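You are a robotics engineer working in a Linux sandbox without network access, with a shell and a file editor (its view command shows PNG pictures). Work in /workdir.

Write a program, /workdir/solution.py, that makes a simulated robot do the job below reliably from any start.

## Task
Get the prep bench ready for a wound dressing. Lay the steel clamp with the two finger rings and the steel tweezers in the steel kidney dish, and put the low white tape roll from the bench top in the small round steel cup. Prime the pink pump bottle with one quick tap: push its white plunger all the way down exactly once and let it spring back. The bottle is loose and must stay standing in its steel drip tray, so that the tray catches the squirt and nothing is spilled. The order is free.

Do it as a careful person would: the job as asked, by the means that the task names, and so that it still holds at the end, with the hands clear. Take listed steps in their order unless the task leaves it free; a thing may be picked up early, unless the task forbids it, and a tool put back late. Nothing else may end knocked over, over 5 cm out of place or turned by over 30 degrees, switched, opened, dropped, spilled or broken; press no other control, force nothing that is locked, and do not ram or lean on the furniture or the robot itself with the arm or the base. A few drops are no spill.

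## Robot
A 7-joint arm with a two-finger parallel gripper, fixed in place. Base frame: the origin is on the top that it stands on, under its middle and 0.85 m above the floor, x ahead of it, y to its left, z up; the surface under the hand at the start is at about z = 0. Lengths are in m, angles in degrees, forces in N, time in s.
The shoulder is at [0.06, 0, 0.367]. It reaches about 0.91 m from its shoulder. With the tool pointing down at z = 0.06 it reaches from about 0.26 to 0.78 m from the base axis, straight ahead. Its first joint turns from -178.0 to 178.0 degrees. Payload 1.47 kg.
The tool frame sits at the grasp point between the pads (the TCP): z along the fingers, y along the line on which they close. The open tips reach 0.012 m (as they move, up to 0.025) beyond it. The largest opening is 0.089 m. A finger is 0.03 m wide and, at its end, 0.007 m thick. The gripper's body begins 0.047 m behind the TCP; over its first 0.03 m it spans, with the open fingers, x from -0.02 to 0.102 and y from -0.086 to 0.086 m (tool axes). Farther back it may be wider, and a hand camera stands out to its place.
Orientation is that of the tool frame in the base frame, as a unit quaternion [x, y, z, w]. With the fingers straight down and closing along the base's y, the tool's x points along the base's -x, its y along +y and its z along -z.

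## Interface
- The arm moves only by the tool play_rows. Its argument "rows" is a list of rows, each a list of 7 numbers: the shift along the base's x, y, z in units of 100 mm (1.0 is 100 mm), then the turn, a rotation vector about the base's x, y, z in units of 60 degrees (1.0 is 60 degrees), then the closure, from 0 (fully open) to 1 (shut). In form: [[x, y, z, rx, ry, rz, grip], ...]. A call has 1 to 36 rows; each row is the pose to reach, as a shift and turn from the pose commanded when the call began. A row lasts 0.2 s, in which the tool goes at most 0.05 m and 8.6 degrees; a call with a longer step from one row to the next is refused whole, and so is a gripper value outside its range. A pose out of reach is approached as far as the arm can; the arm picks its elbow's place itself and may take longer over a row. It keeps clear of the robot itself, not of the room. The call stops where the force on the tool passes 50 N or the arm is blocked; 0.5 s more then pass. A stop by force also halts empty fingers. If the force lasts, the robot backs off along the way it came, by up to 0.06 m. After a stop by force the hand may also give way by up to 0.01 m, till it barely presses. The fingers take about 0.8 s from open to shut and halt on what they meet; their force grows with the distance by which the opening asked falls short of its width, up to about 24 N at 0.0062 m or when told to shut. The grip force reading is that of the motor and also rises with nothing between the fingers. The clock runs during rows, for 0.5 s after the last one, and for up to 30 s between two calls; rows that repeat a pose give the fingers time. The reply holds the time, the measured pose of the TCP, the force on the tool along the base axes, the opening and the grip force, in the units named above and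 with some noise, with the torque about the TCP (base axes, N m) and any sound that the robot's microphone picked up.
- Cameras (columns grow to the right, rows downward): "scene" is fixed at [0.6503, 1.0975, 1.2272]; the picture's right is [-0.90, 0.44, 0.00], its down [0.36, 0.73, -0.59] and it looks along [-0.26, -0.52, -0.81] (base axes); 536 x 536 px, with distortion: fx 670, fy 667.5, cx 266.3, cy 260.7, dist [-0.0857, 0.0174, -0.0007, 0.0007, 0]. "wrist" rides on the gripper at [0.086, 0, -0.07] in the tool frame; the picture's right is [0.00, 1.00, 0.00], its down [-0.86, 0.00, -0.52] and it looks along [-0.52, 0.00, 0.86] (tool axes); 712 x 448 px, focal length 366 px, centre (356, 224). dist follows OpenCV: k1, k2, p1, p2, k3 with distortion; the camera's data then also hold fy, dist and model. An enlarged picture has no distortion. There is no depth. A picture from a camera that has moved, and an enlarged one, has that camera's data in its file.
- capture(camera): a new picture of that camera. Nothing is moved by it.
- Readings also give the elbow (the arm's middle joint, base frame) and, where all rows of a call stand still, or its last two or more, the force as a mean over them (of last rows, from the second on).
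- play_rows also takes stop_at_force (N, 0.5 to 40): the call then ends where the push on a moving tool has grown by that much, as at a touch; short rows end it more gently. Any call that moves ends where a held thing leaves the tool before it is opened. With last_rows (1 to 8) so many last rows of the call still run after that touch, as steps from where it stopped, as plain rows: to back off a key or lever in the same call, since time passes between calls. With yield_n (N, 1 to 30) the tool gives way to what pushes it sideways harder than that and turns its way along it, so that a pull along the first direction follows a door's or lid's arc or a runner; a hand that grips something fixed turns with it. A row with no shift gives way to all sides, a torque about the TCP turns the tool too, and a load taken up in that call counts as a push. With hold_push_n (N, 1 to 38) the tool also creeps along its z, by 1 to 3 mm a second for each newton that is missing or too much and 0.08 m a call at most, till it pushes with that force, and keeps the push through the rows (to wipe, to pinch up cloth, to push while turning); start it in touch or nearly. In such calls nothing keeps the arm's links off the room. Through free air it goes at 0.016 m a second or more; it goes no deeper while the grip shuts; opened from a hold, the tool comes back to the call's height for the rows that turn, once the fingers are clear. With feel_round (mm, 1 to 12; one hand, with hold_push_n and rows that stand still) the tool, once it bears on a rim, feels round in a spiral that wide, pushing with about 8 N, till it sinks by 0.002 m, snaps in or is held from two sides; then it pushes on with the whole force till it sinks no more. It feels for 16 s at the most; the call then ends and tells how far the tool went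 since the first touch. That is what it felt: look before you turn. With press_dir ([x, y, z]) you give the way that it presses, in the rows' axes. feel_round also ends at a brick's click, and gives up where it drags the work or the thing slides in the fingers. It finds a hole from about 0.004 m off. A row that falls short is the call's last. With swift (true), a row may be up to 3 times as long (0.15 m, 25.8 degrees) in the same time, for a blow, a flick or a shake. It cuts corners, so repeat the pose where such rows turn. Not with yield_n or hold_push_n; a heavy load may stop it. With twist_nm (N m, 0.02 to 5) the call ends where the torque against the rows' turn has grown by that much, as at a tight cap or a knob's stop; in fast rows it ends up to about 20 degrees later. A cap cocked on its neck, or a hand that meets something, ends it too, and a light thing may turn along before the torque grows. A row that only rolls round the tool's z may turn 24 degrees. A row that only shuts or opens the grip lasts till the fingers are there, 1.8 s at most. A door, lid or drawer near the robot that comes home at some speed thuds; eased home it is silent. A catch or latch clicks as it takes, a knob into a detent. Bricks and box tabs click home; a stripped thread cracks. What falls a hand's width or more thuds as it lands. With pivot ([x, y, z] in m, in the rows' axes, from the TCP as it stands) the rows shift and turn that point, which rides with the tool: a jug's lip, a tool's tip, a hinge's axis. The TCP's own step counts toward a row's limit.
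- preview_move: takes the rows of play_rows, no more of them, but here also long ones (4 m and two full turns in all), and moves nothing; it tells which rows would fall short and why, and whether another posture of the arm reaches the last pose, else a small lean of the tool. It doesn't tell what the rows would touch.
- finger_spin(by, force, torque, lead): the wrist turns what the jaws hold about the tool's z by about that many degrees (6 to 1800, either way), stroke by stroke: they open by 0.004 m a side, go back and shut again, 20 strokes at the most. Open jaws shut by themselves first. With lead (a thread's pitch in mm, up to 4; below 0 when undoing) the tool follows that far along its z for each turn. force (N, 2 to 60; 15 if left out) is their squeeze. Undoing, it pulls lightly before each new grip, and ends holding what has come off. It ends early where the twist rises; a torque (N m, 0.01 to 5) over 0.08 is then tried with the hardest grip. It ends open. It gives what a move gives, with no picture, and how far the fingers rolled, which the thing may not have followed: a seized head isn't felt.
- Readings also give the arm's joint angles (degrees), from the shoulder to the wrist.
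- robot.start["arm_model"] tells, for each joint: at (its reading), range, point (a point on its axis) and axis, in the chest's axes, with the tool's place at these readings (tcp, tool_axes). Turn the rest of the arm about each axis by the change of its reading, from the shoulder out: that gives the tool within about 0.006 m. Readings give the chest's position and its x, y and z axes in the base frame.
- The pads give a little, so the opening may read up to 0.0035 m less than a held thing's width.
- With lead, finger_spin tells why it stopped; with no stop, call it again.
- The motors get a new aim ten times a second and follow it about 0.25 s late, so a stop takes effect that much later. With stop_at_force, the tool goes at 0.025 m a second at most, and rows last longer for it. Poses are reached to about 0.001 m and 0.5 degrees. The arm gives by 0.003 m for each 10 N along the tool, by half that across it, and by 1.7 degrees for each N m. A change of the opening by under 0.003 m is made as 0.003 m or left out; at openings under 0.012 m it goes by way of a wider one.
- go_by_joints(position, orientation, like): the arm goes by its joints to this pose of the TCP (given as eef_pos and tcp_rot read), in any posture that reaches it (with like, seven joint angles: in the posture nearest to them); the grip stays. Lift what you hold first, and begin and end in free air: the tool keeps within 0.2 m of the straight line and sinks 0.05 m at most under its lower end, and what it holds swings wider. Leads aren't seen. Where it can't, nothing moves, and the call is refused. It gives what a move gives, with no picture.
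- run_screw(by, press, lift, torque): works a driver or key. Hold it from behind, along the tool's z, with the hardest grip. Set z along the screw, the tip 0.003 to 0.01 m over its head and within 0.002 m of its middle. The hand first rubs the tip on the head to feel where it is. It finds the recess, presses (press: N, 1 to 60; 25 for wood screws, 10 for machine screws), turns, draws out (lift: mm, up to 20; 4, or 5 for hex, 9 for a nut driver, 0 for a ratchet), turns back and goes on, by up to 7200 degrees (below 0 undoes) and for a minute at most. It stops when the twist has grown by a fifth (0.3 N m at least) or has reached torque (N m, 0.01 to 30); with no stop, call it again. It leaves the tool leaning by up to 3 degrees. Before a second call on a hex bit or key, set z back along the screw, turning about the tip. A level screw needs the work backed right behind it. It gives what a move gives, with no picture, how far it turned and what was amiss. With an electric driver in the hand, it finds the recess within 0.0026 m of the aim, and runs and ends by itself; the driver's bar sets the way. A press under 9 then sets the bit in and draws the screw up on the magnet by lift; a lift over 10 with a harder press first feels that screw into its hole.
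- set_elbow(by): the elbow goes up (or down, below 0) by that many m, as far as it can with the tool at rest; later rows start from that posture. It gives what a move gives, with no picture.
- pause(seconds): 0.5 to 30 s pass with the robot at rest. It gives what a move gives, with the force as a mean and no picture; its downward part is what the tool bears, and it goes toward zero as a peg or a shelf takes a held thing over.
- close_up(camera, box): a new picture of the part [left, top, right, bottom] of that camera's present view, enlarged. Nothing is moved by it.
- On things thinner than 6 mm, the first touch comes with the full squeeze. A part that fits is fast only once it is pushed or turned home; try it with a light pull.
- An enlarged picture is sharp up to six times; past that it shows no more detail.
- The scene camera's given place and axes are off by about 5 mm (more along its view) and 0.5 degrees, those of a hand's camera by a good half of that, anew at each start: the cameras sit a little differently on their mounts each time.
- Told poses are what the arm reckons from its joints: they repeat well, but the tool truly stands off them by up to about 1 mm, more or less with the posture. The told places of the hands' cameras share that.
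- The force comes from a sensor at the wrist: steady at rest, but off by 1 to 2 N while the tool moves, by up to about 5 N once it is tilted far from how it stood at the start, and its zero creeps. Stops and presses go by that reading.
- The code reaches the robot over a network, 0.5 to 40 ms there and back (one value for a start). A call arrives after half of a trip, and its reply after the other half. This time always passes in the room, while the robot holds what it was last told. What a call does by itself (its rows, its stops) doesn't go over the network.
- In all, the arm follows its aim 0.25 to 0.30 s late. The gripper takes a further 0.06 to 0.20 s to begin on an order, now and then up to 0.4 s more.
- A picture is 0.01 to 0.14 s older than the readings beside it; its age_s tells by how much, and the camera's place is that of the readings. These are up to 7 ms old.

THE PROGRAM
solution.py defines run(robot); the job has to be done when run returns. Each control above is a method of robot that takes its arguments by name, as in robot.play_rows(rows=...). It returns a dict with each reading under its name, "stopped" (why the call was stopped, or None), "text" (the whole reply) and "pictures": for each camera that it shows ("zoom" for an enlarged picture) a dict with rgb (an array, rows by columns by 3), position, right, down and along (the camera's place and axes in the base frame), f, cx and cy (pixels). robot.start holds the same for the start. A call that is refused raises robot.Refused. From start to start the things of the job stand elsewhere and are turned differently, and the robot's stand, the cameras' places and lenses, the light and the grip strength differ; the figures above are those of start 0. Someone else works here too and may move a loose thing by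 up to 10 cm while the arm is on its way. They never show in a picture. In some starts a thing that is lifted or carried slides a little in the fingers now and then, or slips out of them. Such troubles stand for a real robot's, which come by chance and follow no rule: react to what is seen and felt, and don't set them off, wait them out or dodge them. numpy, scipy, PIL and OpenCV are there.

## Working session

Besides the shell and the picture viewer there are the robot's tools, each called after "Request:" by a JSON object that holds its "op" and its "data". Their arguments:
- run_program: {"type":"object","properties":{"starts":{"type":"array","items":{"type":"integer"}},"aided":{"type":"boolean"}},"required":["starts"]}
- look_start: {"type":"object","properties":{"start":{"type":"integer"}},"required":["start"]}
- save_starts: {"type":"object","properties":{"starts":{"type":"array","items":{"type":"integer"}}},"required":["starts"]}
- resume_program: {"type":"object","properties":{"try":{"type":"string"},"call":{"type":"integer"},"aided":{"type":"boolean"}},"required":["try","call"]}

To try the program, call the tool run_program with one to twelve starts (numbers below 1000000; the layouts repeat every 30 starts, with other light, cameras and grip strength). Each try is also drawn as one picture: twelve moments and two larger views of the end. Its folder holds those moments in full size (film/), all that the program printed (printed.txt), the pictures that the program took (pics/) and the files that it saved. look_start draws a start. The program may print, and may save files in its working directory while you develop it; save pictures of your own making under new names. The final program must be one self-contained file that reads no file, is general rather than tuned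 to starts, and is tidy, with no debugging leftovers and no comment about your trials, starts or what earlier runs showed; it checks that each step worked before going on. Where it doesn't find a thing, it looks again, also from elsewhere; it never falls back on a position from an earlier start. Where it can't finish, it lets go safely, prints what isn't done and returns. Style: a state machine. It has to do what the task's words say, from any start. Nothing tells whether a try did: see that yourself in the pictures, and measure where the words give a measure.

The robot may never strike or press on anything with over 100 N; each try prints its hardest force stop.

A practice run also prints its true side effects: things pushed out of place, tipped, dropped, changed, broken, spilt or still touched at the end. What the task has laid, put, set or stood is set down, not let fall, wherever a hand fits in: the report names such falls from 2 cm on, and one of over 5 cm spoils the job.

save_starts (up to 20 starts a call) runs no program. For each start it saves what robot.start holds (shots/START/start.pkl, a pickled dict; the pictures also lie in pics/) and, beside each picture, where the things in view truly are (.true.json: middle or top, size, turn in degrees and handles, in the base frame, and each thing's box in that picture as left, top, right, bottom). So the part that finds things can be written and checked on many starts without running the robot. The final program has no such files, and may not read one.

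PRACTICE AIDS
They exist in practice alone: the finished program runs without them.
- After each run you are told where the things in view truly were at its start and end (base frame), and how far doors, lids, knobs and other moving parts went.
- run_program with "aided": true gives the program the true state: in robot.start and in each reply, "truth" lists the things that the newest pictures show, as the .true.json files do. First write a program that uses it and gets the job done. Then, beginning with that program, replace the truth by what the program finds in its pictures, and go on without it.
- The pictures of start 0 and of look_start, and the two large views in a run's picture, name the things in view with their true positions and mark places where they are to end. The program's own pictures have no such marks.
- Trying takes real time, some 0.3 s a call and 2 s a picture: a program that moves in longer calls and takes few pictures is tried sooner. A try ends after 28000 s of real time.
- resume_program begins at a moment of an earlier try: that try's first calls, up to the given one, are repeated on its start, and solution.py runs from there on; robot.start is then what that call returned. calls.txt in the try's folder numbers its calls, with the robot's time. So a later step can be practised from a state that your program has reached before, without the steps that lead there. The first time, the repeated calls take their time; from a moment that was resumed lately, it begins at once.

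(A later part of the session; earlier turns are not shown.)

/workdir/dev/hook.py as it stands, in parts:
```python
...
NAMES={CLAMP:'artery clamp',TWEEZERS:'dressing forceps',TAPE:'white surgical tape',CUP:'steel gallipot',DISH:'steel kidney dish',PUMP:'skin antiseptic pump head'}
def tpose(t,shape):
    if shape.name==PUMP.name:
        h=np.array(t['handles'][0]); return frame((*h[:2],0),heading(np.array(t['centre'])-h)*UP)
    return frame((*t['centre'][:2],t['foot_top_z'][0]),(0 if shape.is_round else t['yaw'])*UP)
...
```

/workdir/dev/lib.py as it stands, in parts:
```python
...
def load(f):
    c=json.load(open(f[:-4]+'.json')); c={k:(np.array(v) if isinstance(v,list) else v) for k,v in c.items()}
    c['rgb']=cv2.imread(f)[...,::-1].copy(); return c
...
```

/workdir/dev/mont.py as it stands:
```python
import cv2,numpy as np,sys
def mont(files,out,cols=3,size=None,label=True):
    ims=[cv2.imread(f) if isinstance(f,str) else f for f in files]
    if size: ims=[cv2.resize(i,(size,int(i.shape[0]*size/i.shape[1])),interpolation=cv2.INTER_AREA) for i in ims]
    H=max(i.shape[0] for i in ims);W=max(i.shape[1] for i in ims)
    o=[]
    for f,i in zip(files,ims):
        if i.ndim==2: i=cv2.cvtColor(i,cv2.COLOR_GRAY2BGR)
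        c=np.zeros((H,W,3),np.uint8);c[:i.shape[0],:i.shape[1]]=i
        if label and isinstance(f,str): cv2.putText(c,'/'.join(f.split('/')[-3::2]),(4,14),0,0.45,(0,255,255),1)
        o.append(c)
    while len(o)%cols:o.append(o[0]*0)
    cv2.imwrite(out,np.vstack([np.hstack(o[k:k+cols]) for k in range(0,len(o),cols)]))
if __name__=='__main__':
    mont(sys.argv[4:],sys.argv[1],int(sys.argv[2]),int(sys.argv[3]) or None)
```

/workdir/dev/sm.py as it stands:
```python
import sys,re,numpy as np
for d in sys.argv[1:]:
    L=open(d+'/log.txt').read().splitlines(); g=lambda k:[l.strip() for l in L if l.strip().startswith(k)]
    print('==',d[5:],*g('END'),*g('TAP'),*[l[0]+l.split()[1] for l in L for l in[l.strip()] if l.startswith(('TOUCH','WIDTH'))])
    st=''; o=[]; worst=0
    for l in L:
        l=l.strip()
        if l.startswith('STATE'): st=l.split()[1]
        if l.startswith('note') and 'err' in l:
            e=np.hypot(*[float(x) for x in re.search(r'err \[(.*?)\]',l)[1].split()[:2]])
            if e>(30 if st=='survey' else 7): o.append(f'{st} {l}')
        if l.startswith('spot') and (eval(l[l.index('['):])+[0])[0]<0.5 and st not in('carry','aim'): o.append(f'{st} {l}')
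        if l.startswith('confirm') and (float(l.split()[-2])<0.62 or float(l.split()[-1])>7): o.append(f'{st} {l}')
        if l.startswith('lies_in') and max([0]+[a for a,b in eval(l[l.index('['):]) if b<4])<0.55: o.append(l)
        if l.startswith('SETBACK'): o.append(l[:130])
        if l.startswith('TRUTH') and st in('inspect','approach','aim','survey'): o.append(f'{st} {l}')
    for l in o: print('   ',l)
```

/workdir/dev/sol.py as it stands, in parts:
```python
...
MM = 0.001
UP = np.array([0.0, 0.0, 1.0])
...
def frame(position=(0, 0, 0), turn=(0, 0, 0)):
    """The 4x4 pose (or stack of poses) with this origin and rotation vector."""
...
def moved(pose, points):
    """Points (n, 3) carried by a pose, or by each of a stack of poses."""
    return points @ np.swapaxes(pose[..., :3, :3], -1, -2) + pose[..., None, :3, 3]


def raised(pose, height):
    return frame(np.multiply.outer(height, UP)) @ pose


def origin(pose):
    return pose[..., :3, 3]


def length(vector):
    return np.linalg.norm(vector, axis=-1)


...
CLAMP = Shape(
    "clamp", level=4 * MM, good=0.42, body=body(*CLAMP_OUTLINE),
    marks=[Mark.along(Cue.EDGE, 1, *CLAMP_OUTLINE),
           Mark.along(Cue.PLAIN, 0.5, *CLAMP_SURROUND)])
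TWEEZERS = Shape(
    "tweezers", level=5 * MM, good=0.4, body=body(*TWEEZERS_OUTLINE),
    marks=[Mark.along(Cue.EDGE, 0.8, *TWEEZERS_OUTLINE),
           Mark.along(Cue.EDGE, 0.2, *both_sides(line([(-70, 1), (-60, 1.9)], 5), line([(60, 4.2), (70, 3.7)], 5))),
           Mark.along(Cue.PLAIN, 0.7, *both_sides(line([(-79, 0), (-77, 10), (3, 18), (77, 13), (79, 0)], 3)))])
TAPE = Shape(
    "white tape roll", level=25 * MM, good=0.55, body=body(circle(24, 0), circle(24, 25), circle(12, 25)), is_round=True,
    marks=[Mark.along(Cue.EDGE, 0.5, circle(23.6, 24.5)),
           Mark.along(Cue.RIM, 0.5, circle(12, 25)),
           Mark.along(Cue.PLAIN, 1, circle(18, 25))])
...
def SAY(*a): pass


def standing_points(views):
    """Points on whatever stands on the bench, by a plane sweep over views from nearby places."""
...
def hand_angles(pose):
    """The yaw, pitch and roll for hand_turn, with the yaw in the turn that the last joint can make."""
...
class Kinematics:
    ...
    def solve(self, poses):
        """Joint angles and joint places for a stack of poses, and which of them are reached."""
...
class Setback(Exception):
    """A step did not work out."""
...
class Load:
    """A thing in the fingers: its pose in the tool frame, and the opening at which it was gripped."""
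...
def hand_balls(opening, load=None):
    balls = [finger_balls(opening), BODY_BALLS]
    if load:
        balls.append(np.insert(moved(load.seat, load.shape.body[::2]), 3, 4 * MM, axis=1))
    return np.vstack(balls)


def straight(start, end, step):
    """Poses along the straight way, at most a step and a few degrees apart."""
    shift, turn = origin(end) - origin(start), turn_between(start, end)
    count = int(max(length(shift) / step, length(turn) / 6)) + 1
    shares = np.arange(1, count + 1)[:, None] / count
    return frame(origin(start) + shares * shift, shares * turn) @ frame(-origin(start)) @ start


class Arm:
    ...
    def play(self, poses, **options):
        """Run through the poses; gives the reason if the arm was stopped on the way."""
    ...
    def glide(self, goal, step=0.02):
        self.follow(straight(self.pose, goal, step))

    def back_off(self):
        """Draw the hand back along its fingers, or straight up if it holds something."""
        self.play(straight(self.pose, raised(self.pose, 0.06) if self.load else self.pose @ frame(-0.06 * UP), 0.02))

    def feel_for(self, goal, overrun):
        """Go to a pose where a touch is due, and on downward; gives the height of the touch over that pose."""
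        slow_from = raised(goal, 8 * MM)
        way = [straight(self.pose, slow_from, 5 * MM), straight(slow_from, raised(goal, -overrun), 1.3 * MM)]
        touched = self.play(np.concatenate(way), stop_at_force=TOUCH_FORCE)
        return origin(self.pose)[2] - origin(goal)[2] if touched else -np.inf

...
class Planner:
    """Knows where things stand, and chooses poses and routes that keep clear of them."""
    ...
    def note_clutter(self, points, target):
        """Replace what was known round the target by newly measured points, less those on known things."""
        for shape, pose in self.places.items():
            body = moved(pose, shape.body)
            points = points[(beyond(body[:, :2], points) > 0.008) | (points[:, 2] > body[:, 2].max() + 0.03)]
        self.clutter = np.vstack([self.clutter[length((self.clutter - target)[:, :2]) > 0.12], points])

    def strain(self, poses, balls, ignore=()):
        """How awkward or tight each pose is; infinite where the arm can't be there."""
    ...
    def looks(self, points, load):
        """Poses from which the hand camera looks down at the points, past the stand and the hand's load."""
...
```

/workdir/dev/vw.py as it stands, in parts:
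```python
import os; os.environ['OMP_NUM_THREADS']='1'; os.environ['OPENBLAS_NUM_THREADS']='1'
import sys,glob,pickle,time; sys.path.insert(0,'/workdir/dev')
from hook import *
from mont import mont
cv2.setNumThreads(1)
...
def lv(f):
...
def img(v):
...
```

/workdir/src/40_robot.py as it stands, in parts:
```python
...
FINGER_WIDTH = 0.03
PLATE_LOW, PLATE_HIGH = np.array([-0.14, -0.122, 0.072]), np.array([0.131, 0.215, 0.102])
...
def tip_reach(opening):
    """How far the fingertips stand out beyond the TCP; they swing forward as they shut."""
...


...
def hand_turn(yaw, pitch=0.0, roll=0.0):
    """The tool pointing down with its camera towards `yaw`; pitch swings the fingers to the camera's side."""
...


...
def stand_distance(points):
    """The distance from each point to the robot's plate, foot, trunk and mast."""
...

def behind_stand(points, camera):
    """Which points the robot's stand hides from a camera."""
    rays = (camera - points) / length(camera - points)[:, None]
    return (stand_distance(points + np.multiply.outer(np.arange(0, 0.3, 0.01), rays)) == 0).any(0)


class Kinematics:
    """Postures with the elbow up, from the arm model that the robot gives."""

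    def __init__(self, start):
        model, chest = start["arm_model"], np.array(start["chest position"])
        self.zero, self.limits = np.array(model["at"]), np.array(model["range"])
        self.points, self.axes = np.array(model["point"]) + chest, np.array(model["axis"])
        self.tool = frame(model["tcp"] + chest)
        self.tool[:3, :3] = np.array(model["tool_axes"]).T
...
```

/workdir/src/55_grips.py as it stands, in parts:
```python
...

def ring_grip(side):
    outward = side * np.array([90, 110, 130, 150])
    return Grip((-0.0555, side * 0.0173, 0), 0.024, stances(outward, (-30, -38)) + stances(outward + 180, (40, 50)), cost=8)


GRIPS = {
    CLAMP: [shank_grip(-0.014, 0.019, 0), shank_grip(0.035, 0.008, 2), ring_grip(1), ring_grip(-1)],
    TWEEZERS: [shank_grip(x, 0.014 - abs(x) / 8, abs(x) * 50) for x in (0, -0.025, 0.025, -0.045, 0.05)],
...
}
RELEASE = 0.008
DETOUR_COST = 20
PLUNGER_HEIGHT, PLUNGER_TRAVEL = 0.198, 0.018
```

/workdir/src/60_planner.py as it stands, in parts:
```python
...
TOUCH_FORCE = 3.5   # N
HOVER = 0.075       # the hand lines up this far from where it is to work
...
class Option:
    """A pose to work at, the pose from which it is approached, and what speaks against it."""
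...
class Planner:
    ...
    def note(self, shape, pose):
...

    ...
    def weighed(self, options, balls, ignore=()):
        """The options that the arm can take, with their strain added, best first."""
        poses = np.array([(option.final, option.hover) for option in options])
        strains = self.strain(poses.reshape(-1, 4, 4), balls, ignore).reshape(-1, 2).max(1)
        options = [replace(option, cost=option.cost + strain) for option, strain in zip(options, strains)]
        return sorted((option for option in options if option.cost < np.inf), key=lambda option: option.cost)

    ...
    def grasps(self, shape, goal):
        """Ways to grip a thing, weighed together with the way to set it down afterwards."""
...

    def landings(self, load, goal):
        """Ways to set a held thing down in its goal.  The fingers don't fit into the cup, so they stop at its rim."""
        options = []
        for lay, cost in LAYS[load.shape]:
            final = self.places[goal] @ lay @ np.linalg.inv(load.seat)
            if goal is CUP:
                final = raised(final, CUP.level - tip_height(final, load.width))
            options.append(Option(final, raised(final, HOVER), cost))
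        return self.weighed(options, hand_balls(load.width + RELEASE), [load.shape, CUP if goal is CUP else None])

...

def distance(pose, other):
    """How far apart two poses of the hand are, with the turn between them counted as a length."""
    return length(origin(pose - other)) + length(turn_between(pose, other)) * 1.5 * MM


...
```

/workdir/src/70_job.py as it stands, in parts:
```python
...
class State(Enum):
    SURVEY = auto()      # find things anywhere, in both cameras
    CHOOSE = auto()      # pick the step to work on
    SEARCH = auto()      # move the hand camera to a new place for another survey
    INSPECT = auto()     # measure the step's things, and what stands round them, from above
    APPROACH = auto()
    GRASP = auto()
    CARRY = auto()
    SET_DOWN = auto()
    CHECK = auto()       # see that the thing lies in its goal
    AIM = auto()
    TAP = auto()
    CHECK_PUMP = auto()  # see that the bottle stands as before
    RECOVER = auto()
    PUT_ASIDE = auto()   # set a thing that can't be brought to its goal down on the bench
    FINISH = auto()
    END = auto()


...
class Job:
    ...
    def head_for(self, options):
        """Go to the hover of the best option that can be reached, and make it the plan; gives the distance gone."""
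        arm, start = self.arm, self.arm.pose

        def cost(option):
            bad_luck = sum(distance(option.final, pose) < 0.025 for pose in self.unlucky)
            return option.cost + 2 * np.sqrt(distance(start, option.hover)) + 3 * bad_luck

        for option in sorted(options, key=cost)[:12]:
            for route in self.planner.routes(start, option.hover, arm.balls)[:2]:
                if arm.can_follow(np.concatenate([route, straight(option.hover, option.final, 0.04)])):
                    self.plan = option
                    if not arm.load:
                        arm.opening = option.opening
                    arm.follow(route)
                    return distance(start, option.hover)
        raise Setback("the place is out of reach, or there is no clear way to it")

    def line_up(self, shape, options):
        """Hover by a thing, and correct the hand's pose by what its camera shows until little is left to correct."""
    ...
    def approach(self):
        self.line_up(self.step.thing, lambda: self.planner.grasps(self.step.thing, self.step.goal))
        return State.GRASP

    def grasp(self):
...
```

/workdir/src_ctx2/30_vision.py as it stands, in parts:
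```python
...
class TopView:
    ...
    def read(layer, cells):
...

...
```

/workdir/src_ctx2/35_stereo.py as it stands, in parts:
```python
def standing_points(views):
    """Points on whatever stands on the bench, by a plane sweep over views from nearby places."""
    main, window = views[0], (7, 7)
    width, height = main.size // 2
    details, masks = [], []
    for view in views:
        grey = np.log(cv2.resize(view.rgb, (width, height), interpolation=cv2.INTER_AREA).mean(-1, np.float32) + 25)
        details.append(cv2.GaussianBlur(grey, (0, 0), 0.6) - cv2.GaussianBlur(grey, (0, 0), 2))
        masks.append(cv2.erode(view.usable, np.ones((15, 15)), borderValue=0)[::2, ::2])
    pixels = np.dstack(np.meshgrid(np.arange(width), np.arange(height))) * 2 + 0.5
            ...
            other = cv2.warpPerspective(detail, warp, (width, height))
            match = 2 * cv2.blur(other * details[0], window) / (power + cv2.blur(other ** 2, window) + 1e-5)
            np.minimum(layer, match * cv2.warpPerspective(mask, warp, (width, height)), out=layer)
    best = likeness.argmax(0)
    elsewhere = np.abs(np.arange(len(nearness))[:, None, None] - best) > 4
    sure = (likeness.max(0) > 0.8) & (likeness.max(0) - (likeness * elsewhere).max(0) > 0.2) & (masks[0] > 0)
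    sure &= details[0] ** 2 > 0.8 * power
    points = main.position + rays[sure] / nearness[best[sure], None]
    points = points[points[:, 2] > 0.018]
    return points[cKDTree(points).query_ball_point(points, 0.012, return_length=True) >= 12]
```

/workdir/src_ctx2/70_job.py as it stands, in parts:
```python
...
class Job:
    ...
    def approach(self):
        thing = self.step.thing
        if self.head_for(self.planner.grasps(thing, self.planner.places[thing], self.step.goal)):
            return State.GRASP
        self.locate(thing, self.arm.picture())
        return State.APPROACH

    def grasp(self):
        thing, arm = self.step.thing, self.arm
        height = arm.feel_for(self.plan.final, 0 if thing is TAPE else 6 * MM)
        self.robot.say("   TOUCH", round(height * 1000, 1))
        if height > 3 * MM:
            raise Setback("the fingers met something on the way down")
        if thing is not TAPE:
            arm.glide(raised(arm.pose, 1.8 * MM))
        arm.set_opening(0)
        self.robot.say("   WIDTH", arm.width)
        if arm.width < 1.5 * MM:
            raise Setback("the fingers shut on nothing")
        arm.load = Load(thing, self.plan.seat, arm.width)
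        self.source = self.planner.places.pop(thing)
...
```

```bash
cd /workdir && python3 - <<'E'
p='/workdir/src/40_robot.py'; s=open(p).read()
a=s.index('def behind_stand'); b=s.index('class Kinematics')
s=s[:a]+'''def behind_stand(points, camera, margin=0.0):
    """Which points the robot's stand, grown by a margin, hides from a camera."""
    rays = (camera - points) / length(camera - points)[:, None]
    return (stand_distance(points + np.multiply.outer(np.arange(0, 0.3, 0.01), rays)) <= margin).any(0)


'''+s[b:]
open(p,'w').write(s)
p='/workdir/src/35_stereo.py'; s=open(p).read()
s=s.replace("    points = points[points[:, 2] > 0.018]\n","""    points = points[points[:, 2] > 0.018]
    points = points[~behind_stand(points + 0.15 * (points - main.position), main.position, 8 * MM)]
""").replace('whatever stands on the bench, by','whatever stands on the bench beside the robot, by')
open(p,'w').write(s)
p='/workdir/src/55_grips.py'; s=open(p).read()
a=s.index('def ring_grip'); b=s.index('GRIPS = {')
s=s[:a]+s[b:]
s=s.replace(", ring_grip(1), ring_grip(-1)]","]")
s=s.replace("RELEASE = 0.008\nDETOUR_COST = 20\n","""HOOKS = {  # where the edge of the shut fingertips can catch a thing to draw it towards its +y side
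    CLAMP: [(-0.028, 0, 0), (-0.0555, 0, 0)],
    TWEEZERS: [(x, -0.017, 0) for x in (0, -0.035, 0.035)],
    TAPE: [],
}
RELEASE = 0.008                  # the fingers open by this much to let go
RAKE_STROKE = 0.07
RAKE_COST, DETOUR_COST = 15, 20
""")
open(p,'w').write(s)
p='/workdir/src/60_planner.py'; s=open(p).read()
s=s.replace('''    def landings(self''','''    def rakes(self, shape):
        """Ways to hook a thing that lies under the robot's plate, so as to draw it out."""
        pose, options = self.places[shape], []
        level_with_plate = origin(pose) + PLATE_LOW[2] * UP
        for hook, side, skew, pitch in itertools.product(HOOKS[shape], (1, -1), range(-40, 41, 10), (-30, -38, -43)):
            spot = (pose @ frame(np.multiply(hook, (1, side, 1))))
            final = spot @ hand_turn(90 * side + skew, pitch) @ frame((-FINGER_WIDTH / 2, 0, -tip_reach(0)))
            before, after = stand_distance(level_with_plate + [0 * UP, rake_stroke(final)])
            if before < 0.04 and after > before + 0.02:
                options.append(Option(final, final @ frame(-HOVER * UP), RAKE_COST + abs(skew) / 40, 0.0))
        return self.weighed(options, hand_balls(0), [shape])

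    def landings(self''').replace("spot = (pose @ frame(np.multiply(hook, (1, side, 1))))","spot = pose @ frame(np.multiply(hook, (1, side, 1)))")
s=s.replace('''        poses = np.array([(option.final''','''        if not options:
            return []
        poses = np.array([(option.final''')
s=s.replace('''def distance(pose''','''def rake_stroke(pose):
    """The shift along the bench, towards the camera's side, by which a leaning hand draws a thing out."""
    towards = pose[:3, 0] * (1, 1, 0)
    return RAKE_STROKE * towards / length(towards)


def distance(pose''')
open(p,'w').write(s)
p='/workdir/src/70_job.py'; s=open(p).read()
s=s.replace('''        self.line_up(self.step.thing, lambda: self.planner.grasps(self.step.thing, self.step.goal))
        return State.GRASP
''','''        thing = self.step.thing
        self.line_up(thing, lambda: self.planner.grasps(thing, self.step.goal) + self.planner.rakes(thing))
        return State.GRASP if self.plan.load else State.RAKE

    def rake(self):
        thing, arm = self.step.thing, self.arm
        self.step.setbacks += 1
        self.step.trouble = f"the {thing.name} lies too far under the robot's plate"
        height = arm.feel_for(self.plan.final, 6 * MM)
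        SAY("   TOUCH", round(height * 1000, 1))
        if height > 8 * MM:
            raise Setback(f"the fingers met something on their way down to the {thing.name}")
        stroke, start = frame(rake_stroke(arm.pose)), raised(arm.pose, 0.5 * MM)
        arm.play(np.concatenate([start[None], straight(start, stroke @ start, 5 * MM)]), stop_at_force=3 * TOUCH_FORCE)
        self.planner.note(thing, frame(origin(arm.pose - start) * (1, 1, 0)) @ self.places[thing])
        arm.glide(raised(arm.pose, 0.012))
        arm.back_off()
        return State.CHOOSE
''').replace("    GRASP = auto()\n","    RAKE = auto()        # draw a thing out from under the robot's plate\n    GRASP = auto()\n").replace("key=cost)[:12]","key=cost)[:24]")
open(p,'w').write(s)
E
sh dev/build.sh; python3 dev/fake.py 9 12 13 16 17 | cut -c1-200; grep -h -E "STATE rake|plan" /tmp/f16/log.txt | head -5; for n in 9 12 13 17; do grep -h plan /tmp/f$n/log.txt | sed -n 3p; done
```

```text
9 grasps 3 t=147 Done: lay the tweezers in the kidney dish.|Done: lay the clamp in the kidney dish.|Done: put the white tape roll in the steel cup.|Done: prime the pump bottle.
12 grasps 3 t=148 Done: lay the tweezers in the kidney dish.|Done: lay the clamp in the kidney dish.|Done: put the white tape roll in the steel cup.|Done: prime the pump bottle.
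13 grasps 3 t=170 Done: lay the tweezers in the kidney dish.|Done: lay the clamp in the kidney dish.|Done: put the white tape roll in the steel cup.|Done: prime the pump bottle.
16 grasps 2 t=254 Done: lay the tweezers in the kidney dish.|NOT done: lay the clamp in the kidney dish; the clamp lies too far under the robot's plate.|Done: put the white tape roll in the steel cup.
17 grasps 3 t=168 Done: lay the tweezers in the kidney dish.|Done: lay the clamp in the kidney dish.|Done: put the white tape roll in the steel cup.|Done: prime the pump bottle.
   plan [0.341 0.288 0.026] [105. -10.  -0.] 5.7
   plan [0.339 0.55  0.03 ] [ 75. -10.  -0.] 5.5
   plan [0.137 0.1   0.029] [  3. -38.   0.] 19.9
STATE rake clamp
   plan [0.176 0.104 0.076] [ 23. -43.   0.] 17.0
   plan [0.168 0.097 0.028] [ 20. -30.  -0.] 18.7
   plan [ 0.224 -0.057  0.027] [-10. -20.  -0.] 9.7
   plan [0.206 0.009 0.028] [ 53. -30.  -0.] 12.2
   plan [0.22  0.234 0.027] [ 32. -10.  -0.] 8.4
```

Request:
{"op": "run_program", "data": {"starts": [16,46,39,42], "aided": true}}

```text
start 16: the program ran to its end; ended at 289 s after 230 calls; force stops 0; side effects: none; picture: runs/015_start16/film.png
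truly, at the start (base frame, m): artery clamp middle [0.112, 0.151, 0.003], turned 113.0 degrees; steel kidney dish middle [0.351, 0.555, 0.019], turned -104.0 degrees; dressing forceps middle [0.341, 0.289, 0.004], turned 107.0 degrees; white surgical tape middle [0.215, 0.334, 0.013], turned -55.0 degrees; steel gallipot middle [0.208, 0.443, 0.021], turned 57.0 degrees; skin antiseptic pump head middle [0.587, 0.531, 0.188], slid to -0.0 (shut 0.0, open 0.018)
truly, at the end (base frame, m): artery clamp middle [0.112, 0.151, 0.003], turned 113.0 degrees; steel kidney dish middle [0.35, 0.557, 0.019], turned -103.0 degrees; dressing forceps middle [0.347, 0.559, 0.007], turned 75.0 degrees; white surgical tape middle [0.207, 0.443, 0.017], turned -46.0 degrees; steel gallipot middle [0.208, 0.443, 0.021], turned 57.0 degrees; skin antiseptic pump head middle [0.587, 0.531, 0.188], slid to -0.0 (shut 0.0, open 0.018); skin antiseptic pump middle [0.601, 0.545, 0.082], turned -45.0 degrees; steel instrument tray middle [0.58, 0.523, 0.012], turned 45.0 degrees; specimen pot cap middle [0.452, 0.707, 0.063], turned 45.0 degrees; specimen pot middle [0.452, 0.707, 0.033], turned 45.0 degrees; dermatoscope button middle [0.557, 0.829, 0.1], slid to -0.0 (shut 0.0, open 0.004); beige surgical tape middle [0.488, 0.333, 0.013], turned -45.0 degrees; dermatoscope middle [0.544, 0.842, 0.089], turned 45.0 degrees
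truly, parts that move: skin antiseptic pump head slides from 0 (shut) to 18 (open) mm: -0 at the start, -0 to 18 on the way, -0 at the end; dosing pump start key slides from 0 (shut) to 4 (open) mm: -0 at the start, -0 to -0 on the way, -0 at the end; dermatoscope button slides from 0 (shut) to 4 (open) mm: -0 at the start, -0 to -0 on the way, -0 at the end; saline tank lid turns from 0 (shut) to 105 (open) degrees: -0 at the start, -0 to -0 on the way, -0 at the end; vortex speed dial turns from 0 (shut) to 200 (open) degrees: 0 at the start, 0 to 0 on the way, 0 at the end; top dressing drawer slides from 0 (shut) to 400 (open) mm: 0 at the start, 0 to 0 on the way, 0 at the end; top drug drawer slides from 0 (shut) to 400 (open) mm: 0 at the start, 0 to 0 on the way, 0 at the end; vortex mixer switch turns from -7 (shut) to 7 (open) degrees: -7 at the start, -7 to -7 on the way, -7 at the end
Done: lay the tweezers in the kidney dish.
NOT done: lay the clamp in the kidney dish; the clamp is nowhere to be seen.
Done: put the white tape roll in the steel cup.
Done: prime the pump bottle.

start 46: the program ran to its end; ended at 290 s after 220 calls; force stops 0; side effects: none; picture: runs/015_start46/film.png
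truly, at the start (base frame, m): artery clamp middle [0.112, 0.151, 0.003], turned 113.0 degrees; steel kidney dish middle [0.351, 0.555, 0.019], turned -104.0 degrees; dressing forceps middle [0.341, 0.289, 0.004], turned 107.0 degrees; white surgical tape middle [0.215, 0.334, 0.013], turned -55.0 degrees; steel gallipot middle [0.208, 0.443, 0.021], turned 57.0 degrees; skin antiseptic pump head middle [0.587, 0.531, 0.188], slid to -0.0 (shut 0.0, open 0.018); beige surgical tape middle [0.488, 0.333, 0.013], turned -45.0 degrees
truly, at the end (base frame, m): artery clamp middle [0.113, 0.151, 0.003], turned 113.0 degrees; steel kidney dish middle [0.35, 0.556, 0.019], turned -104.0 degrees; dressing forceps middle [0.346, 0.555, 0.007], turned 76.0 degrees; white surgical tape middle [0.208, 0.443, 0.017], turned -114.0 degrees; steel gallipot middle [0.208, 0.443, 0.021], turned 57.0 degrees; skin antiseptic pump head middle [0.587, 0.531, 0.188], slid to -0.0 (shut 0.0, open 0.018); skin antiseptic pump middle [0.601, 0.545, 0.082], turned -45.0 degrees; steel instrument tray middle [0.58, 0.523, 0.012], turned 45.0 degrees; specimen pot cap middle [0.452, 0.707, 0.063], turned 45.0 degrees; specimen pot middle [0.452, 0.707, 0.033], turned 45.0 degrees; dermatoscope button middle [0.557, 0.829, 0.1], slid to -0.0 (shut 0.0, open 0.004); beige surgical tape middle [0.488, 0.333, 0.013], turned -45.0 degrees; dermatoscope middle [0.544, 0.842, 0.089], turned 45.0 degrees
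truly, parts that move: skin antiseptic pump head slides from 0 (shut) to 18 (open) mm: -0 at the start, -0 to 18 on the way, -0 at the end; label printer lid turns from 0 (shut) to 100 (open) degrees: -0 at the start, -0 to -0 on the way, -0 at the end; label print key slides from 0 (shut) to 4 (open) mm: -0 at the start, -0 to -0 on the way, -0 at the end; vortex speed dial turns from 0 (shut) to 200 (open) degrees: 0 at the start, 0 to 0 on the way, 0 at the end; vortex mixer switch turns from -7 (shut) to 7 (open) degrees: -7 at the start, -7 to -7 on the way, -7 at the end; analyser run key slides from 0 (shut) to 4 (open) mm: -0 at the start, -0 to -0 on the way, -0 at the end; dosing pump start key slides from 0 (shut) to 4 (open) mm: -0 at the start, -0 to -0 on the way, -0 at the end; dosing pump volume dial turns from 0 (shut) to 240 (open) degrees: 0 at the start, 0 to 0 on the way, 0 at the end
Done: lay the tweezers in the kidney dish.
NOT done: lay the clamp in the kidney dish; the clamp is not where it was thought to be.
Done: put the white tape roll in the steel cup.
Done: prime the pump bottle.

start 39: the program ran to its end; ended at 327 s after 227 calls; force stops 0; side effects: none; picture: runs/015_start39/film.png
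truly, at the start (base frame, m): artery clamp middle [0.175, 0.105, 0.003], turned 40.0 degrees; steel kidney dish middle [0.389, 0.602, 0.019], turned 69.0 degrees; dressing forceps middle [0.137, 0.255, 0.004], turned -157.0 degrees; white surgical tape middle [0.343, 0.427, 0.013], turned -67.0 degrees; steel gallipot middle [0.301, 0.318, 0.021], turned 142.0 degrees; skin antiseptic pump head middle [0.623, 0.566, 0.188], slid to -0.0 (shut 0.0, open 0.018); chlorhexidine bottle middle [-0.018, 0.691, 0.595], turned 42.0 degrees; electrode box middle [-0.111, 0.612, 0.585], turned 44.0 degrees; saline tank lid middle [0.058, 0.782, 0.323], turned to -0.0 degrees (shut 0.0, open 105.0); formalin pot middle [-0.188, 0.514, 0.554], turned 58.0 degrees
truly, at the end (base frame, m): artery clamp middle [0.387, 0.613, 0.013], turned 74.0 degrees; steel kidney dish middle [0.391, 0.6, 0.019], turned 69.0 degrees; dressing forceps middle [0.394, 0.596, 0.007], turned 68.0 degrees; white surgical tape middle [0.302, 0.318, 0.017], turned -72.0 degrees; steel gallipot middle [0.301, 0.318, 0.021], turned 142.0 degrees; skin antiseptic pump head middle [0.623, 0.566, 0.188], slid to -0.0 (shut 0.0, open 0.018); specimen pot cap middle [0.488, 0.743, 0.063], turned 45.0 degrees; dosing pump start key middle [0.162, 0.75, 0.14], slid to -0.0 (shut 0.0, open 0.004); specimen pot middle [0.488, 0.743, 0.033], turned 45.0 degrees; skin antiseptic pump middle [0.636, 0.58, 0.082], turned -45.0 degrees; saline tank lid middle [0.058, 0.782, 0.323], turned to -0.0 degrees (shut 0.0, open 105.0); beige surgical tape middle [0.523, 0.368, 0.013], turned -45.0 degrees; steel instrument tray middle [0.615, 0.559, 0.012], turned 45.0 degrees; saline dosing pump middle [0.131, 0.715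, 0.16], turned 45.0 degrees; used syringe middle [0.474, 0.842, 0.011], turned 52.0 degrees; one percent lidocaine vial middle [0.134, 0.361, 0.03], turned 55.0 degrees
truly, parts that move: skin antiseptic pump head slides from 0 (shut) to 18 (open) mm: -0 at the start, -0 to 18 on the way, -0 at the end; saline tank lid turns from 0 (shut) to 105 (open) degrees: -0 at the start, -0 to -0 on the way, -0 at the end; dosing pump start key slides from 0 (shut) to 4 (open) mm: -0 at the start, -0 to -0 on the way, -0 at the end; dermatoscope button slides from 0 (shut) to 4 (open) mm: -0 at the start, -0 to -0 on the way, -0 at the end; label print key slides from 0 (shut) to 4 (open) mm: -0 at the start, -0 to -0 on the way, -0 at the end; vortex mixer switch turns from -7 (shut) to 7 (open) degrees: -7 at the start, -7 to -7 on the way, -7 at the end; vortex speed dial turns from 0 (shut) to 200 (open) degrees: 0 at the start, 0 to 0 on the way, 0 at the end; analyser run key slides from 0 (shut) to 4 (open) mm: -0 at the start, -0 to -0 on the way, -0 at the end
Done: lay the tweezers in the kidney dish.
Done: lay the clamp in the kidney dish.
Done: put the white tape roll in the steel cup.
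Done: prime the pump bottle.

start 42: the program ran to its end; ended at 38 s after 15 calls; force stops 0; side effects: none; picture: runs/015_start42/film.png
truly, at the start (base frame, m): artery clamp middle [0.212, -0.051, 0.003], turned 169.0 degrees; steel kidney dish middle [0.6, -0.313, 0.019], turned 121.0 degrees; dressing forceps middle [0.329, -0.315, 0.004], turned -104.0 degrees; white surgical tape middle [0.228, -0.28, 0.013], turned -21.0 degrees; steel gallipot middle [0.479, -0.151, 0.021], turned 20.0 degrees; skin antiseptic pump head middle [0.566, -0.552, 0.188], slid to -0.0 (shut 0.0, open 0.018); saline tank lid middle [0.782, 0.013, 0.323], turned to -0.0 degrees (shut 0.0, open 105.0); vortex mixer switch middle [0.444, 0.093, 0.046], turned to -7.0 degrees (shut -7.0, open 7.0); vortex speed dial middle [0.479, 0.052, 0.046], turned to 0.0 degrees (shut 0.0, open 200.0); two percent lidocaine vial middle [0.346, 0.021, 0.03], turned -55.0 degrees; vortex mixer middle [0.52, 0.124, 0.062], turned -45.0 degrees; analyser run key middle [0.343, 0.209, 0.055], slid to -0.0 (shut 0.0, open 0.004)
truly, at the end (base frame, m): artery clamp middle [0.212, -0.051, 0.003], turned 169.0 degrees; steel kidney dish middle [0.6, -0.313, 0.019], turned 121.0 degrees; dressing forceps middle [0.329, -0.315, 0.004], turned -104.0 degrees; white surgical tape middle [0.228, -0.28, 0.013], turned -21.0 degrees; steel gallipot middle [0.479, -0.151, 0.021], turned 20.0 degrees; skin antiseptic pump head middle [0.566, -0.552, 0.188], slid to -0.0 (shut 0.0, open 0.018); saline tank lid middle [0.782, 0.013, 0.323], turned to -0.0 degrees (shut 0.0, open 105.0); vortex mixer switch middle [0.444, 0.093, 0.046], turned to -7.0 degrees (shut -7.0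, open 7.0); vortex speed dial middle [0.479, 0.052, 0.046], turned to 0.0 degrees (shut 0.0, open 200.0); two percent lidocaine vial middle [0.346, 0.021, 0.03], turned -55.0 degrees; vortex mixer middle [0.52, 0.124, 0.062], turned -45.0 degrees; analyser run key middle [0.343, 0.209, 0.055], slid to -0.0 (shut 0.0, open 0.004)
truly, parts that move: skin antiseptic pump head slides from 0 (shut) to 18 (open) mm: -0 at the start, -0 to -0 on the way, -0 at the end; saline tank lid turns from 0 (shut) to 105 (open) degrees: -0 at the start, -0 to -0 on the way, -0 at the end; vortex mixer switch turns from -7 (shut) to 7 (open) degrees: -7 at the start, -7 to -7 on the way, -7 at the end; vortex speed dial turns from 0 (shut) to 200 (open) degrees: 0 at the start, 0 to 0 on the way, 0 at the end; analyser run key slides from 0 (shut) to 4 (open) mm: -0 at the start, -0 to -0 on the way, -0 at the end
NOT done: lay the tweezers in the kidney dish; the place is out of reach, or there is no clear way to it.
NOT done: lay the clamp in the kidney dish; the place is out of reach, or there is no clear way to it.
NOT done: put the white tape roll in the steel cup; the place is out of reach, or there is no clear way to it.
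NOT done: prime the pump bottle; the place is out of reach, or there is no clear way to it.
```

```bash
cd /workdir && python3 dev/sm.py runs/015_*; grep -h -A6 "STATE rake" runs/015_*/log.txt | cut -c1-150
```

```text
== 015_start16 END 289.2 cpu 160 TAP [ -0.4  -0.6 -19.5] 27.7 0 T-0.2 W0.0148 T0.1 T5.6 T-inf W0.0449 T-0.3 T5.8
    rake note clamp [0.183 0.141 0.   ] 114 err [70.9 -9.9  0. ] 1 view 19
    inspect spot clamp []
    inspect confirm clamp 1.0 0.01 8.2
    SETBACK inspect clamp the clamp is not where it was thought to be
    rake note clamp [0.183 0.141 0.   ] 114 err [ 70.8 -10.    0. ] 1 view 49
    inspect spot clamp []
    inspect confirm clamp 1.0 0.01 9.8
    SETBACK inspect clamp the clamp is not where it was thought to be
== 015_start39 END 326.5 cpu 158 TAP [ -0.5  -0.5 -18.9] 25.0 0 T0.2 W0.0148 T0.5 T0.2 W0.0136 T-inf W0.0448 T-0.3 T-0.2 W0.016 T5.2
    SETBACK carry clamp the place is out of reach, or there is no clear way to it
    inspect TRUTH artery clamp [0.383, 0.597, 0.079] -> [0.356, 0.421, 0.25] 2.0 58
    inspect TRUTH artery clamp [0.356, 0.421, 0.25] -> [0.327, 0.412, 0.25] 2.0 59
    inspect TRUTH artery clamp [0.327, 0.412, 0.25] -> [0.364, 0.391, 0.249] 2.0 58
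    SETBACK carry clamp the place is out of reach, or there is no clear way to it
    inspect TRUTH artery clamp [0.382, 0.597, 0.079] -> [0.357, 0.421, 0.249] 1.0 59
    inspect TRUTH artery clamp [0.357, 0.421, 0.249] -> [0.327, 0.411, 0.249] 2.0 59
    inspect TRUTH artery clamp [0.327, 0.411, 0.249] -> [0.364, 0.392, 0.25] 2.0 59
    SETBACK carry clamp the place is out of reach, or there is no clear way to it
    put_aside note clamp [0.217 0.36  0.   ] 60 err [-165.4 -236.4  -64. ] 175 view 28
    inspect TRUTH artery clamp [0.382, 0.596, 0.079] -> [0.215, 0.357, 0.003] 60.0 0
    approach spot clamp []
    approach confirm clamp 0.9 0.56 2.4
== 015_start42 END 38.0 cpu 232
    SETBACK inspect tweezers the place is out of reach, or there is no clear way to it
    SETBACK inspect tweezers the place is out of reach, or there is no clear way to it
    SETBACK inspect tweezers the place is out of reach, or there is no clear way to it
    SETBACK inspect clamp the place is out of reach, or there is no clear way to it
    SETBACK inspect clamp the place is out of reach, or there is no clear way to it
    SETBACK inspect clamp the place is out of reach, or there is no clear way to it
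    SETBACK inspect white tape roll the place is out of reach, or there is no clear way to it
    SETBACK inspect white tape roll the place is out of reach, or there is no clear way to it
    SETBACK inspect white tape roll the place is out of reach, or there is no clear way to it
    SETBACK inspect pump bottle the place is out of reach, or there is no clear way to it
    SETBACK inspect pump bottle the place is out of reach, or there is no clear way to it
    SETBACK inspect pump bottle the place is out of reach, or there is no clear way to it
    SETBACK inspect tweezers the place is out of reach, or there is no clear way to it
    SETBACK inspect tweezers the place is out of reach, or there is no clear way to it
    SETBACK inspect tweezers the place is out of reach, or there is no clear way to it
    SETBACK inspect clamp the place is out of reach, or there is no clear way to it
    SETBACK inspect clamp the place is out of reach, or there is no clear way to it
    SETBACK inspect clamp the place is out of reach, or there is no clear way to it
    SETBACK inspect white tape roll the place is out of reach, or there is no clear way to it
    SETBACK inspect white tape roll the place is out of reach, or there is no clear way to it
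    SETBACK inspect white tape roll the place is out of reach, or there is no clear way to it
    SETBACK inspect pump bottle the place is out of reach, or there is no clear way to it
    SETBACK inspect pump bottle the place is out of reach, or there is no clear way to it
    SETBACK inspect pump bottle the place is out of reach, or there is no clear way to it
== 015_start46 END 289.7 cpu 150 TAP [  0.4  -0.4 -18.1] 29.0 2 T0.2 W0.0147 T1.5 T6.0 T-inf W0.0448 T-inf T5.7
    rake note clamp [0.181 0.156 0.   ] 115 err [69.3  5.3  0. ] 2 view 19
    inspect spot clamp []
    inspect confirm clamp 1.0 0.0 4.3
    SETBACK inspect clamp the clamp is not where it was thought to be
    rake note clamp [0.181 0.157 0.   ] 116 err [67.8  5.5  0. ] 3 view 50
    inspect spot clamp []
    inspect confirm clamp 1.0 0.03 23.6
    SETBACK inspect clamp the clamp is not where it was thought to be
STATE rake clamp
  play_rows n=25 t=106.1 p=[0.1408, 0.0973, 0.0338] F=[0.1, 0.0, 0.8] w=0.0 q=[30, 24, -4, 161, 37, 40, -6] stopped in row 19: the force on the tool c
   TOUCH 5.6
  play_rows n=16 t=109.9 p=[0.2113, 0.0897, 0.0341] F=[-0.2, -0.3, 0.3] w=0.0 q=[28, 27, -10, 150, 28, 48, -3]  
   note clamp [0.183 0.141 0.   ] 114 err [70.9 -9.9  0. ] 1 view 19
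  play_rows n=1 t=110.6 p=[0.2103, 0.0897, 0.0461] F=[0.1, -0.4, 0.0] w=0.0 q=[28, 24, -10, 151, 26, 49, -2]  
  play_rows n=4 t=112.0 p=[0.2513, 0.0849, 0.091] F=[-0.1, -0.3, 0.2] w=0.0 q=[27, 18, -14, 146, 19, 60, 2]  
--
STATE rake clamp
  play_rows n=25 t=236.2 p=[0.1413, 0.0971, 0.034] F=[1.4, -1.3, 5.1] w=0.0 q=[39, 24, -11, 160, 42, 42, -9] stopped in row 18: the force on the tool 
   TOUCH 5.8
  play_rows n=15 t=239.8 p=[0.2105, 0.0892, 0.0341] F=[0.0, -0.2, -0.1] w=0.0 q=[36, 28, -17, 150, 32, 49, -7]  
   note clamp [0.183 0.141 0.   ] 114 err [ 70.8 -10.    0. ] 1 view 49
  play_rows n=1 t=240.5 p=[0.2101, 0.0891, 0.046] F=[-0.1, 0.0, 0.0] w=0.0 q=[36, 25, -18, 151, 31, 51, -6]  
  play_rows n=4 t=241.9 p=[0.2515, 0.0842, 0.0904] F=[0.1, -0.3, 0.0] w=0.0 q=[36, 19, -22, 146, 22, 60, 0]  
--
STATE rake clamp
  play_rows n=25 t=105.3 p=[0.1382, 0.1002, 0.0346] F=[0.5, 0.3, -0.1] w=0.0 q=[26, 21, 6, 164, 27, 33, 0] stopped in row 18: the force on the tool ch
   TOUCH 6.0
  play_rows n=16 t=109.1 p=[0.2082, 0.106, 0.0345] F=[0.2, 0.3, -0.4] w=0.0 q=[25, 24, 0, 152, 18, 41, 2]  
   note clamp [0.181 0.156 0.   ] 115 err [69.3  5.3  0. ] 2 view 19
  play_rows n=1 t=109.9 p=[0.2077, 0.1058, 0.0464] F=[0.1, 0.2, -0.5] w=0.0 q=[25, 21, 0, 153, 18, 43, 3]  
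  play_rows n=3 t=111.0 p=[0.2457, 0.109, 0.0944] F=[0.6, 0.3, -0.1] w=0.0 q=[24, 14, -3, 148, 13, 55, 6]  
--
STATE rake clamp
  play_rows n=26 t=252.3 p=[0.1412, 0.1008, 0.0339] F=[0.6, 0.4, 0.6] w=0.0 q=[73, 31, -34, 157, 50, 52, -20] stopped in row 19: the force on the tool
   TOUCH 5.7
  play_rows n=16 t=256.1 p=[0.2106, 0.1069, 0.0339] F=[0.4, 0.5, -0.2] w=0.0 q=[67, 36, -37, 145, 43, 59, -18]  
   note clamp [0.181 0.157 0.   ] 116 err [67.8  5.5  0. ] 3 view 50
  play_rows n=1 t=256.9 p=[0.2104, 0.1069, 0.0464] F=[0.6, 0.4, -0.2] w=0.0 q=[69, 34, -40, 146, 41, 60, -17]  
  play_rows n=3 t=258.0 p=[0.2516, 0.1104, 0.0906] F=[0.6, 0.6, -0.2] w=0.0 q=[69, 29, -46, 141, 32, 68, -12]  
```

```bash
cd /workdir && grep -B9 -m1 "SETBACK carry" runs/015_start39/log.txt | cut -c1-220; cat > /tmp/t2.py <<'E'
import sys; sys.path.insert(0,'/workdir/dev')
from vw import *
s=pickle.load(open('shots/12/start.pkl','rb')); P=Planner(s); d=lv('runs/015_start42/views/002_survey.pkl').d
print(origin(d['pose']),hand_angles(d['pose']),P.kinematics.solve(d['pose'][None])[::2],s['joint angles'])
print([round(pickle.load(open(f'shots/{n}/start.pkl','rb'))['joint angles'][6]) for n in range(20)])
for sh in NAMES: P.note(sh,tpose(d['truth'][NAMES[sh]],sh))
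o=P.looks(moved(P.places[DISH],DISH.points),None)[0]; w=arc(d['pose'],o.hover,0,None); print(hand_angles(o.hover),P.strain(w,hand_balls(.089)).round(1),P.kinematics.solve(w)[0][:4].round())
E
python3 /tmp/t2.py; head -12 runs/015_start42/log.txt | cut -c1-150;  sed -n 13,18p runs/015_start42/log.txt | cut -c1-250
```

```text
   WIDTH 0.0136
  play_rows n=5 t=125.8 p=[0.2457, 0.1621, 0.0878] F=[-0.1, 0.5, -0.2] w=0.0136 q=[49, 20, -8, 140, 4, 58, -2]  
STATE carry clamp
  play_rows n=36 t=133.9 p=[0.3622, 0.5492, 0.1244] F=[0.1, -0.3, -0.4] w=0.0136 q=[80, 38, -15, 110, 61, 9, 125]  
  play_rows n=4 t=135.4 p=[0.3657, 0.5612, 0.1142] F=[0.0, -0.5, -0.6] w=0.0136 q=[81, 42, -16, 107, 60, 9, 128]  
   TRUTH artery clamp [0.175, 0.105, 0.003] -> [0.383, 0.597, 0.079] -115.0 10
   held [ -5.4   0.5 -13.9] 0 tilt 10 cz 0.4
   spot kidney dish [(0.49)]
   note kidney dish [0.389 0.602 0.   ] 69 err [-1.5 -0.7  0. ] 0 view 20
SETBACK carry clamp the place is out of reach, or there is no clear way to it
[0.3891 0.0435 0.4654] [ 1.80114592e+02 -1.14591406e-04 -1.14591406e-01] (array([[ 7.43295751e+00, -2.77203689e+01, -2.81940852e-04,
         1.20387980e+02,  1.07496367e-01,  8.73164894e+01,
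        -1.72686532e+02]]), array([False])) [-74.5, -7.1, 2.4, 115.0, 0.3, 72.2, 107.7]
[-79, -133, 151, -137, -139, -122, -138, -132, -109, -137, -139, -111, 108, 130, -113, -147, -138, -95, -148, -127]
[ 5.94894128e+01  2.00000000e+01 -6.16894485e-15] [ inf  inf  inf  inf 76.9 78.5 80.4 82.  83.1 82.8 80.6 75.7 67.6 56.6
 44.7 37.8 30.6 22.  13.6  6.5  1.9  0.1  0.   0.   0.   0.   0.   0.
  0.   0.   0.   0. ] [[   7.  -28.   -0.  120.    0.   87. -173.]
 [   7.  -28.   -0.  120.    0.   87. -172.]
 [   7.  -27.   -0.  120.    0.   87. -172.]
 [   7.  -27.   -0.  120.    0.   87. -172.]]
STATE survey tweezers
   survey pump bottle [[], [(0.65)]]
   note pump bottle [ 0.578 -0.564  0.   ] 137 err [-1.7  2.   0. ] 2 view 2
   survey kidney dish [[(0.67)], [(0.66)]]
   note kidney dish [ 0.605 -0.321  0.   ] 123 err [ 4.5 -7.9  0. ] 2 view 2
   survey steel cup [[(0.89)], [(0.84)]]
   note steel cup [ 0.48  -0.156  0.   ] 0 err [ 0.6 -4.6  0. ] 0 view 2
   survey white tape roll [[], [(0.89)]]
   note white tape roll [ 0.227 -0.277  0.   ] 0 err [-0.9  2.9  0. ] 0 view 2
   survey clamp [[], [(0.76)]]
   note clamp [ 0.21  -0.048  0.   ] 169 err [-1.6  3.   0. ] 0 view 2
   survey tweezers [[(0.94), (0.93), (0.52)], [(0.59), (0.59), (0.57)]]
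   note tweezers [ 0.328 -0.323  0.   ] -103 err [-0.8 -8.3  0. ] 1 view 2
   cpu 118.0
STATE choose tweezers
STATE inspect tweezers
  set_elbow n=0 t=31.9 p=[0.3891, 0.0438, 0.4651] F=[-0.2, 0.1, -0.2] w=0.0888 q=[38, -31, -22, 120, -11, 89, -161]  SHORT
SETBACK inspect tweezers the place is out of reach, or there is no clear way to it
```

```bash
cd /workdir && grep "plan" runs/015_start39/log.txt | sed -n 3,4p; cat > /tmp/t2.py <<'E'
import sys; sys.path.insert(0,'/workdir/dev')
from vw import *
s=pickle.load(open('shots/9/start.pkl','rb')); P=Planner(s); v=lv('runs/015_start39/views/020_carry.pkl'); d=v.d
for sh in (DISH,CUP,TAPE,PUMP): P.note(sh,tpose(d['truth'][NAMES[sh]],sh))
L=Load(CLAMP,d['load'][1],0.0136); print(origin(L.seat).round(3),hand_angles(np.linalg.inv(L.seat)).round())
def show():
    print([(hand_angles(o.final).round().tolist(),round(o.cost,1).item()) for o in P.landings(L,DISH)])
show()
V=[lv(f) for f in sorted(glob.glob('runs/015_start39/views/01[3-8]_inspect.pkl'))]
for k,sh in((0,DISH),(3,CLAMP)):
    P.note_clutter(sol.standing_points(V[k:k+3]),origin(tpose(V[k].d['truth'][NAMES[sh]],sh))); show()
for lay,c in LAYS[CLAMP]:
    f=P.places[DISH]@lay@np.linalg.inv(L.seat); a,j,ok=P.kinematics.solve(np.array([f,raised(f,HOVER)])); print(hand_angles(f).round(),a.round().tolist(),ok)
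o=P.landings(L,DISH)[0]; B=hand_balls(.0136,L); w=arc(d['pose'],o.hover,0,None); print(hand_angles(d['pose']),hand_angles(o.hover),len(w),P.strain(w,B).round(1))
E
python3 /tmp/t2.py
```

```text
   plan [0.21  0.133 0.029] [ 40. -38.  -0.] 18.0
   plan [0.366 0.561 0.04 ] [-115.  -28.   -0.] 14.2
[-0.016 -0.     0.049] [  0. -38.   0.]
[]
[]
[]
[ 73. -38.   0.] [[65.0, 75.0, -0.0, 40.0, -4.0, 92.0, -8.0], [65.0, 70.0, -0.0, 40.0, -4.0, 98.0, -8.0]] [False False]
[ 73. -28.  -0.] [[64.0, 75.0, -0.0, 41.0, -4.0, 84.0, -8.0], [64.0, 70.0, -0.0, 40.0, -4.0, 92.0, -9.0]] [False False]
[ 73. -48.   0.] [[65.0, 75.0, -0.0, 40.0, -5.0, 98.0, -7.0], [65.0, 71.0, -0.0, 40.0, -5.0, 103.0, -8.0]] [False False]
[-115.  -38.   -0.] [[56.0, 54.0, 6.0, 113.0, 1.0, -25.0, 172.0], [56.0, 42.0, 6.0, 119.0, -1.0, -18.0, 174.0]] [False False]
[-115.  -28.   -0.] [[59.0, 51.0, 4.0, 108.0, 4.0, -7.0, 171.0], [61.0, 39.0, 2.0, 112.0, 11.0, 1.0, 166.0]] [False  True]
[-115.  -48.   -0.] [[55.0, 61.0, 6.0, 113.0, -3.0, -42.0, 174.0], [55.0, 47.0, 6.0, 121.0, -3.0, -36.0, 175.0]] [False False]Traceback (most recent call last):
  File "/tmp/t2.py", line 14, in <module>
    o=P.landings(L,DISH)[0]; B=hand_balls(.0136,L); w=arc(d['pose'],o.hover,0,None); print(hand_angles(d['pose']),hand_angles(o.hover),len(w),P.strain(w,B).round(1))
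      ~~~~~~~~~~~~~~~~~~^^^
IndexError: list index out of range
```

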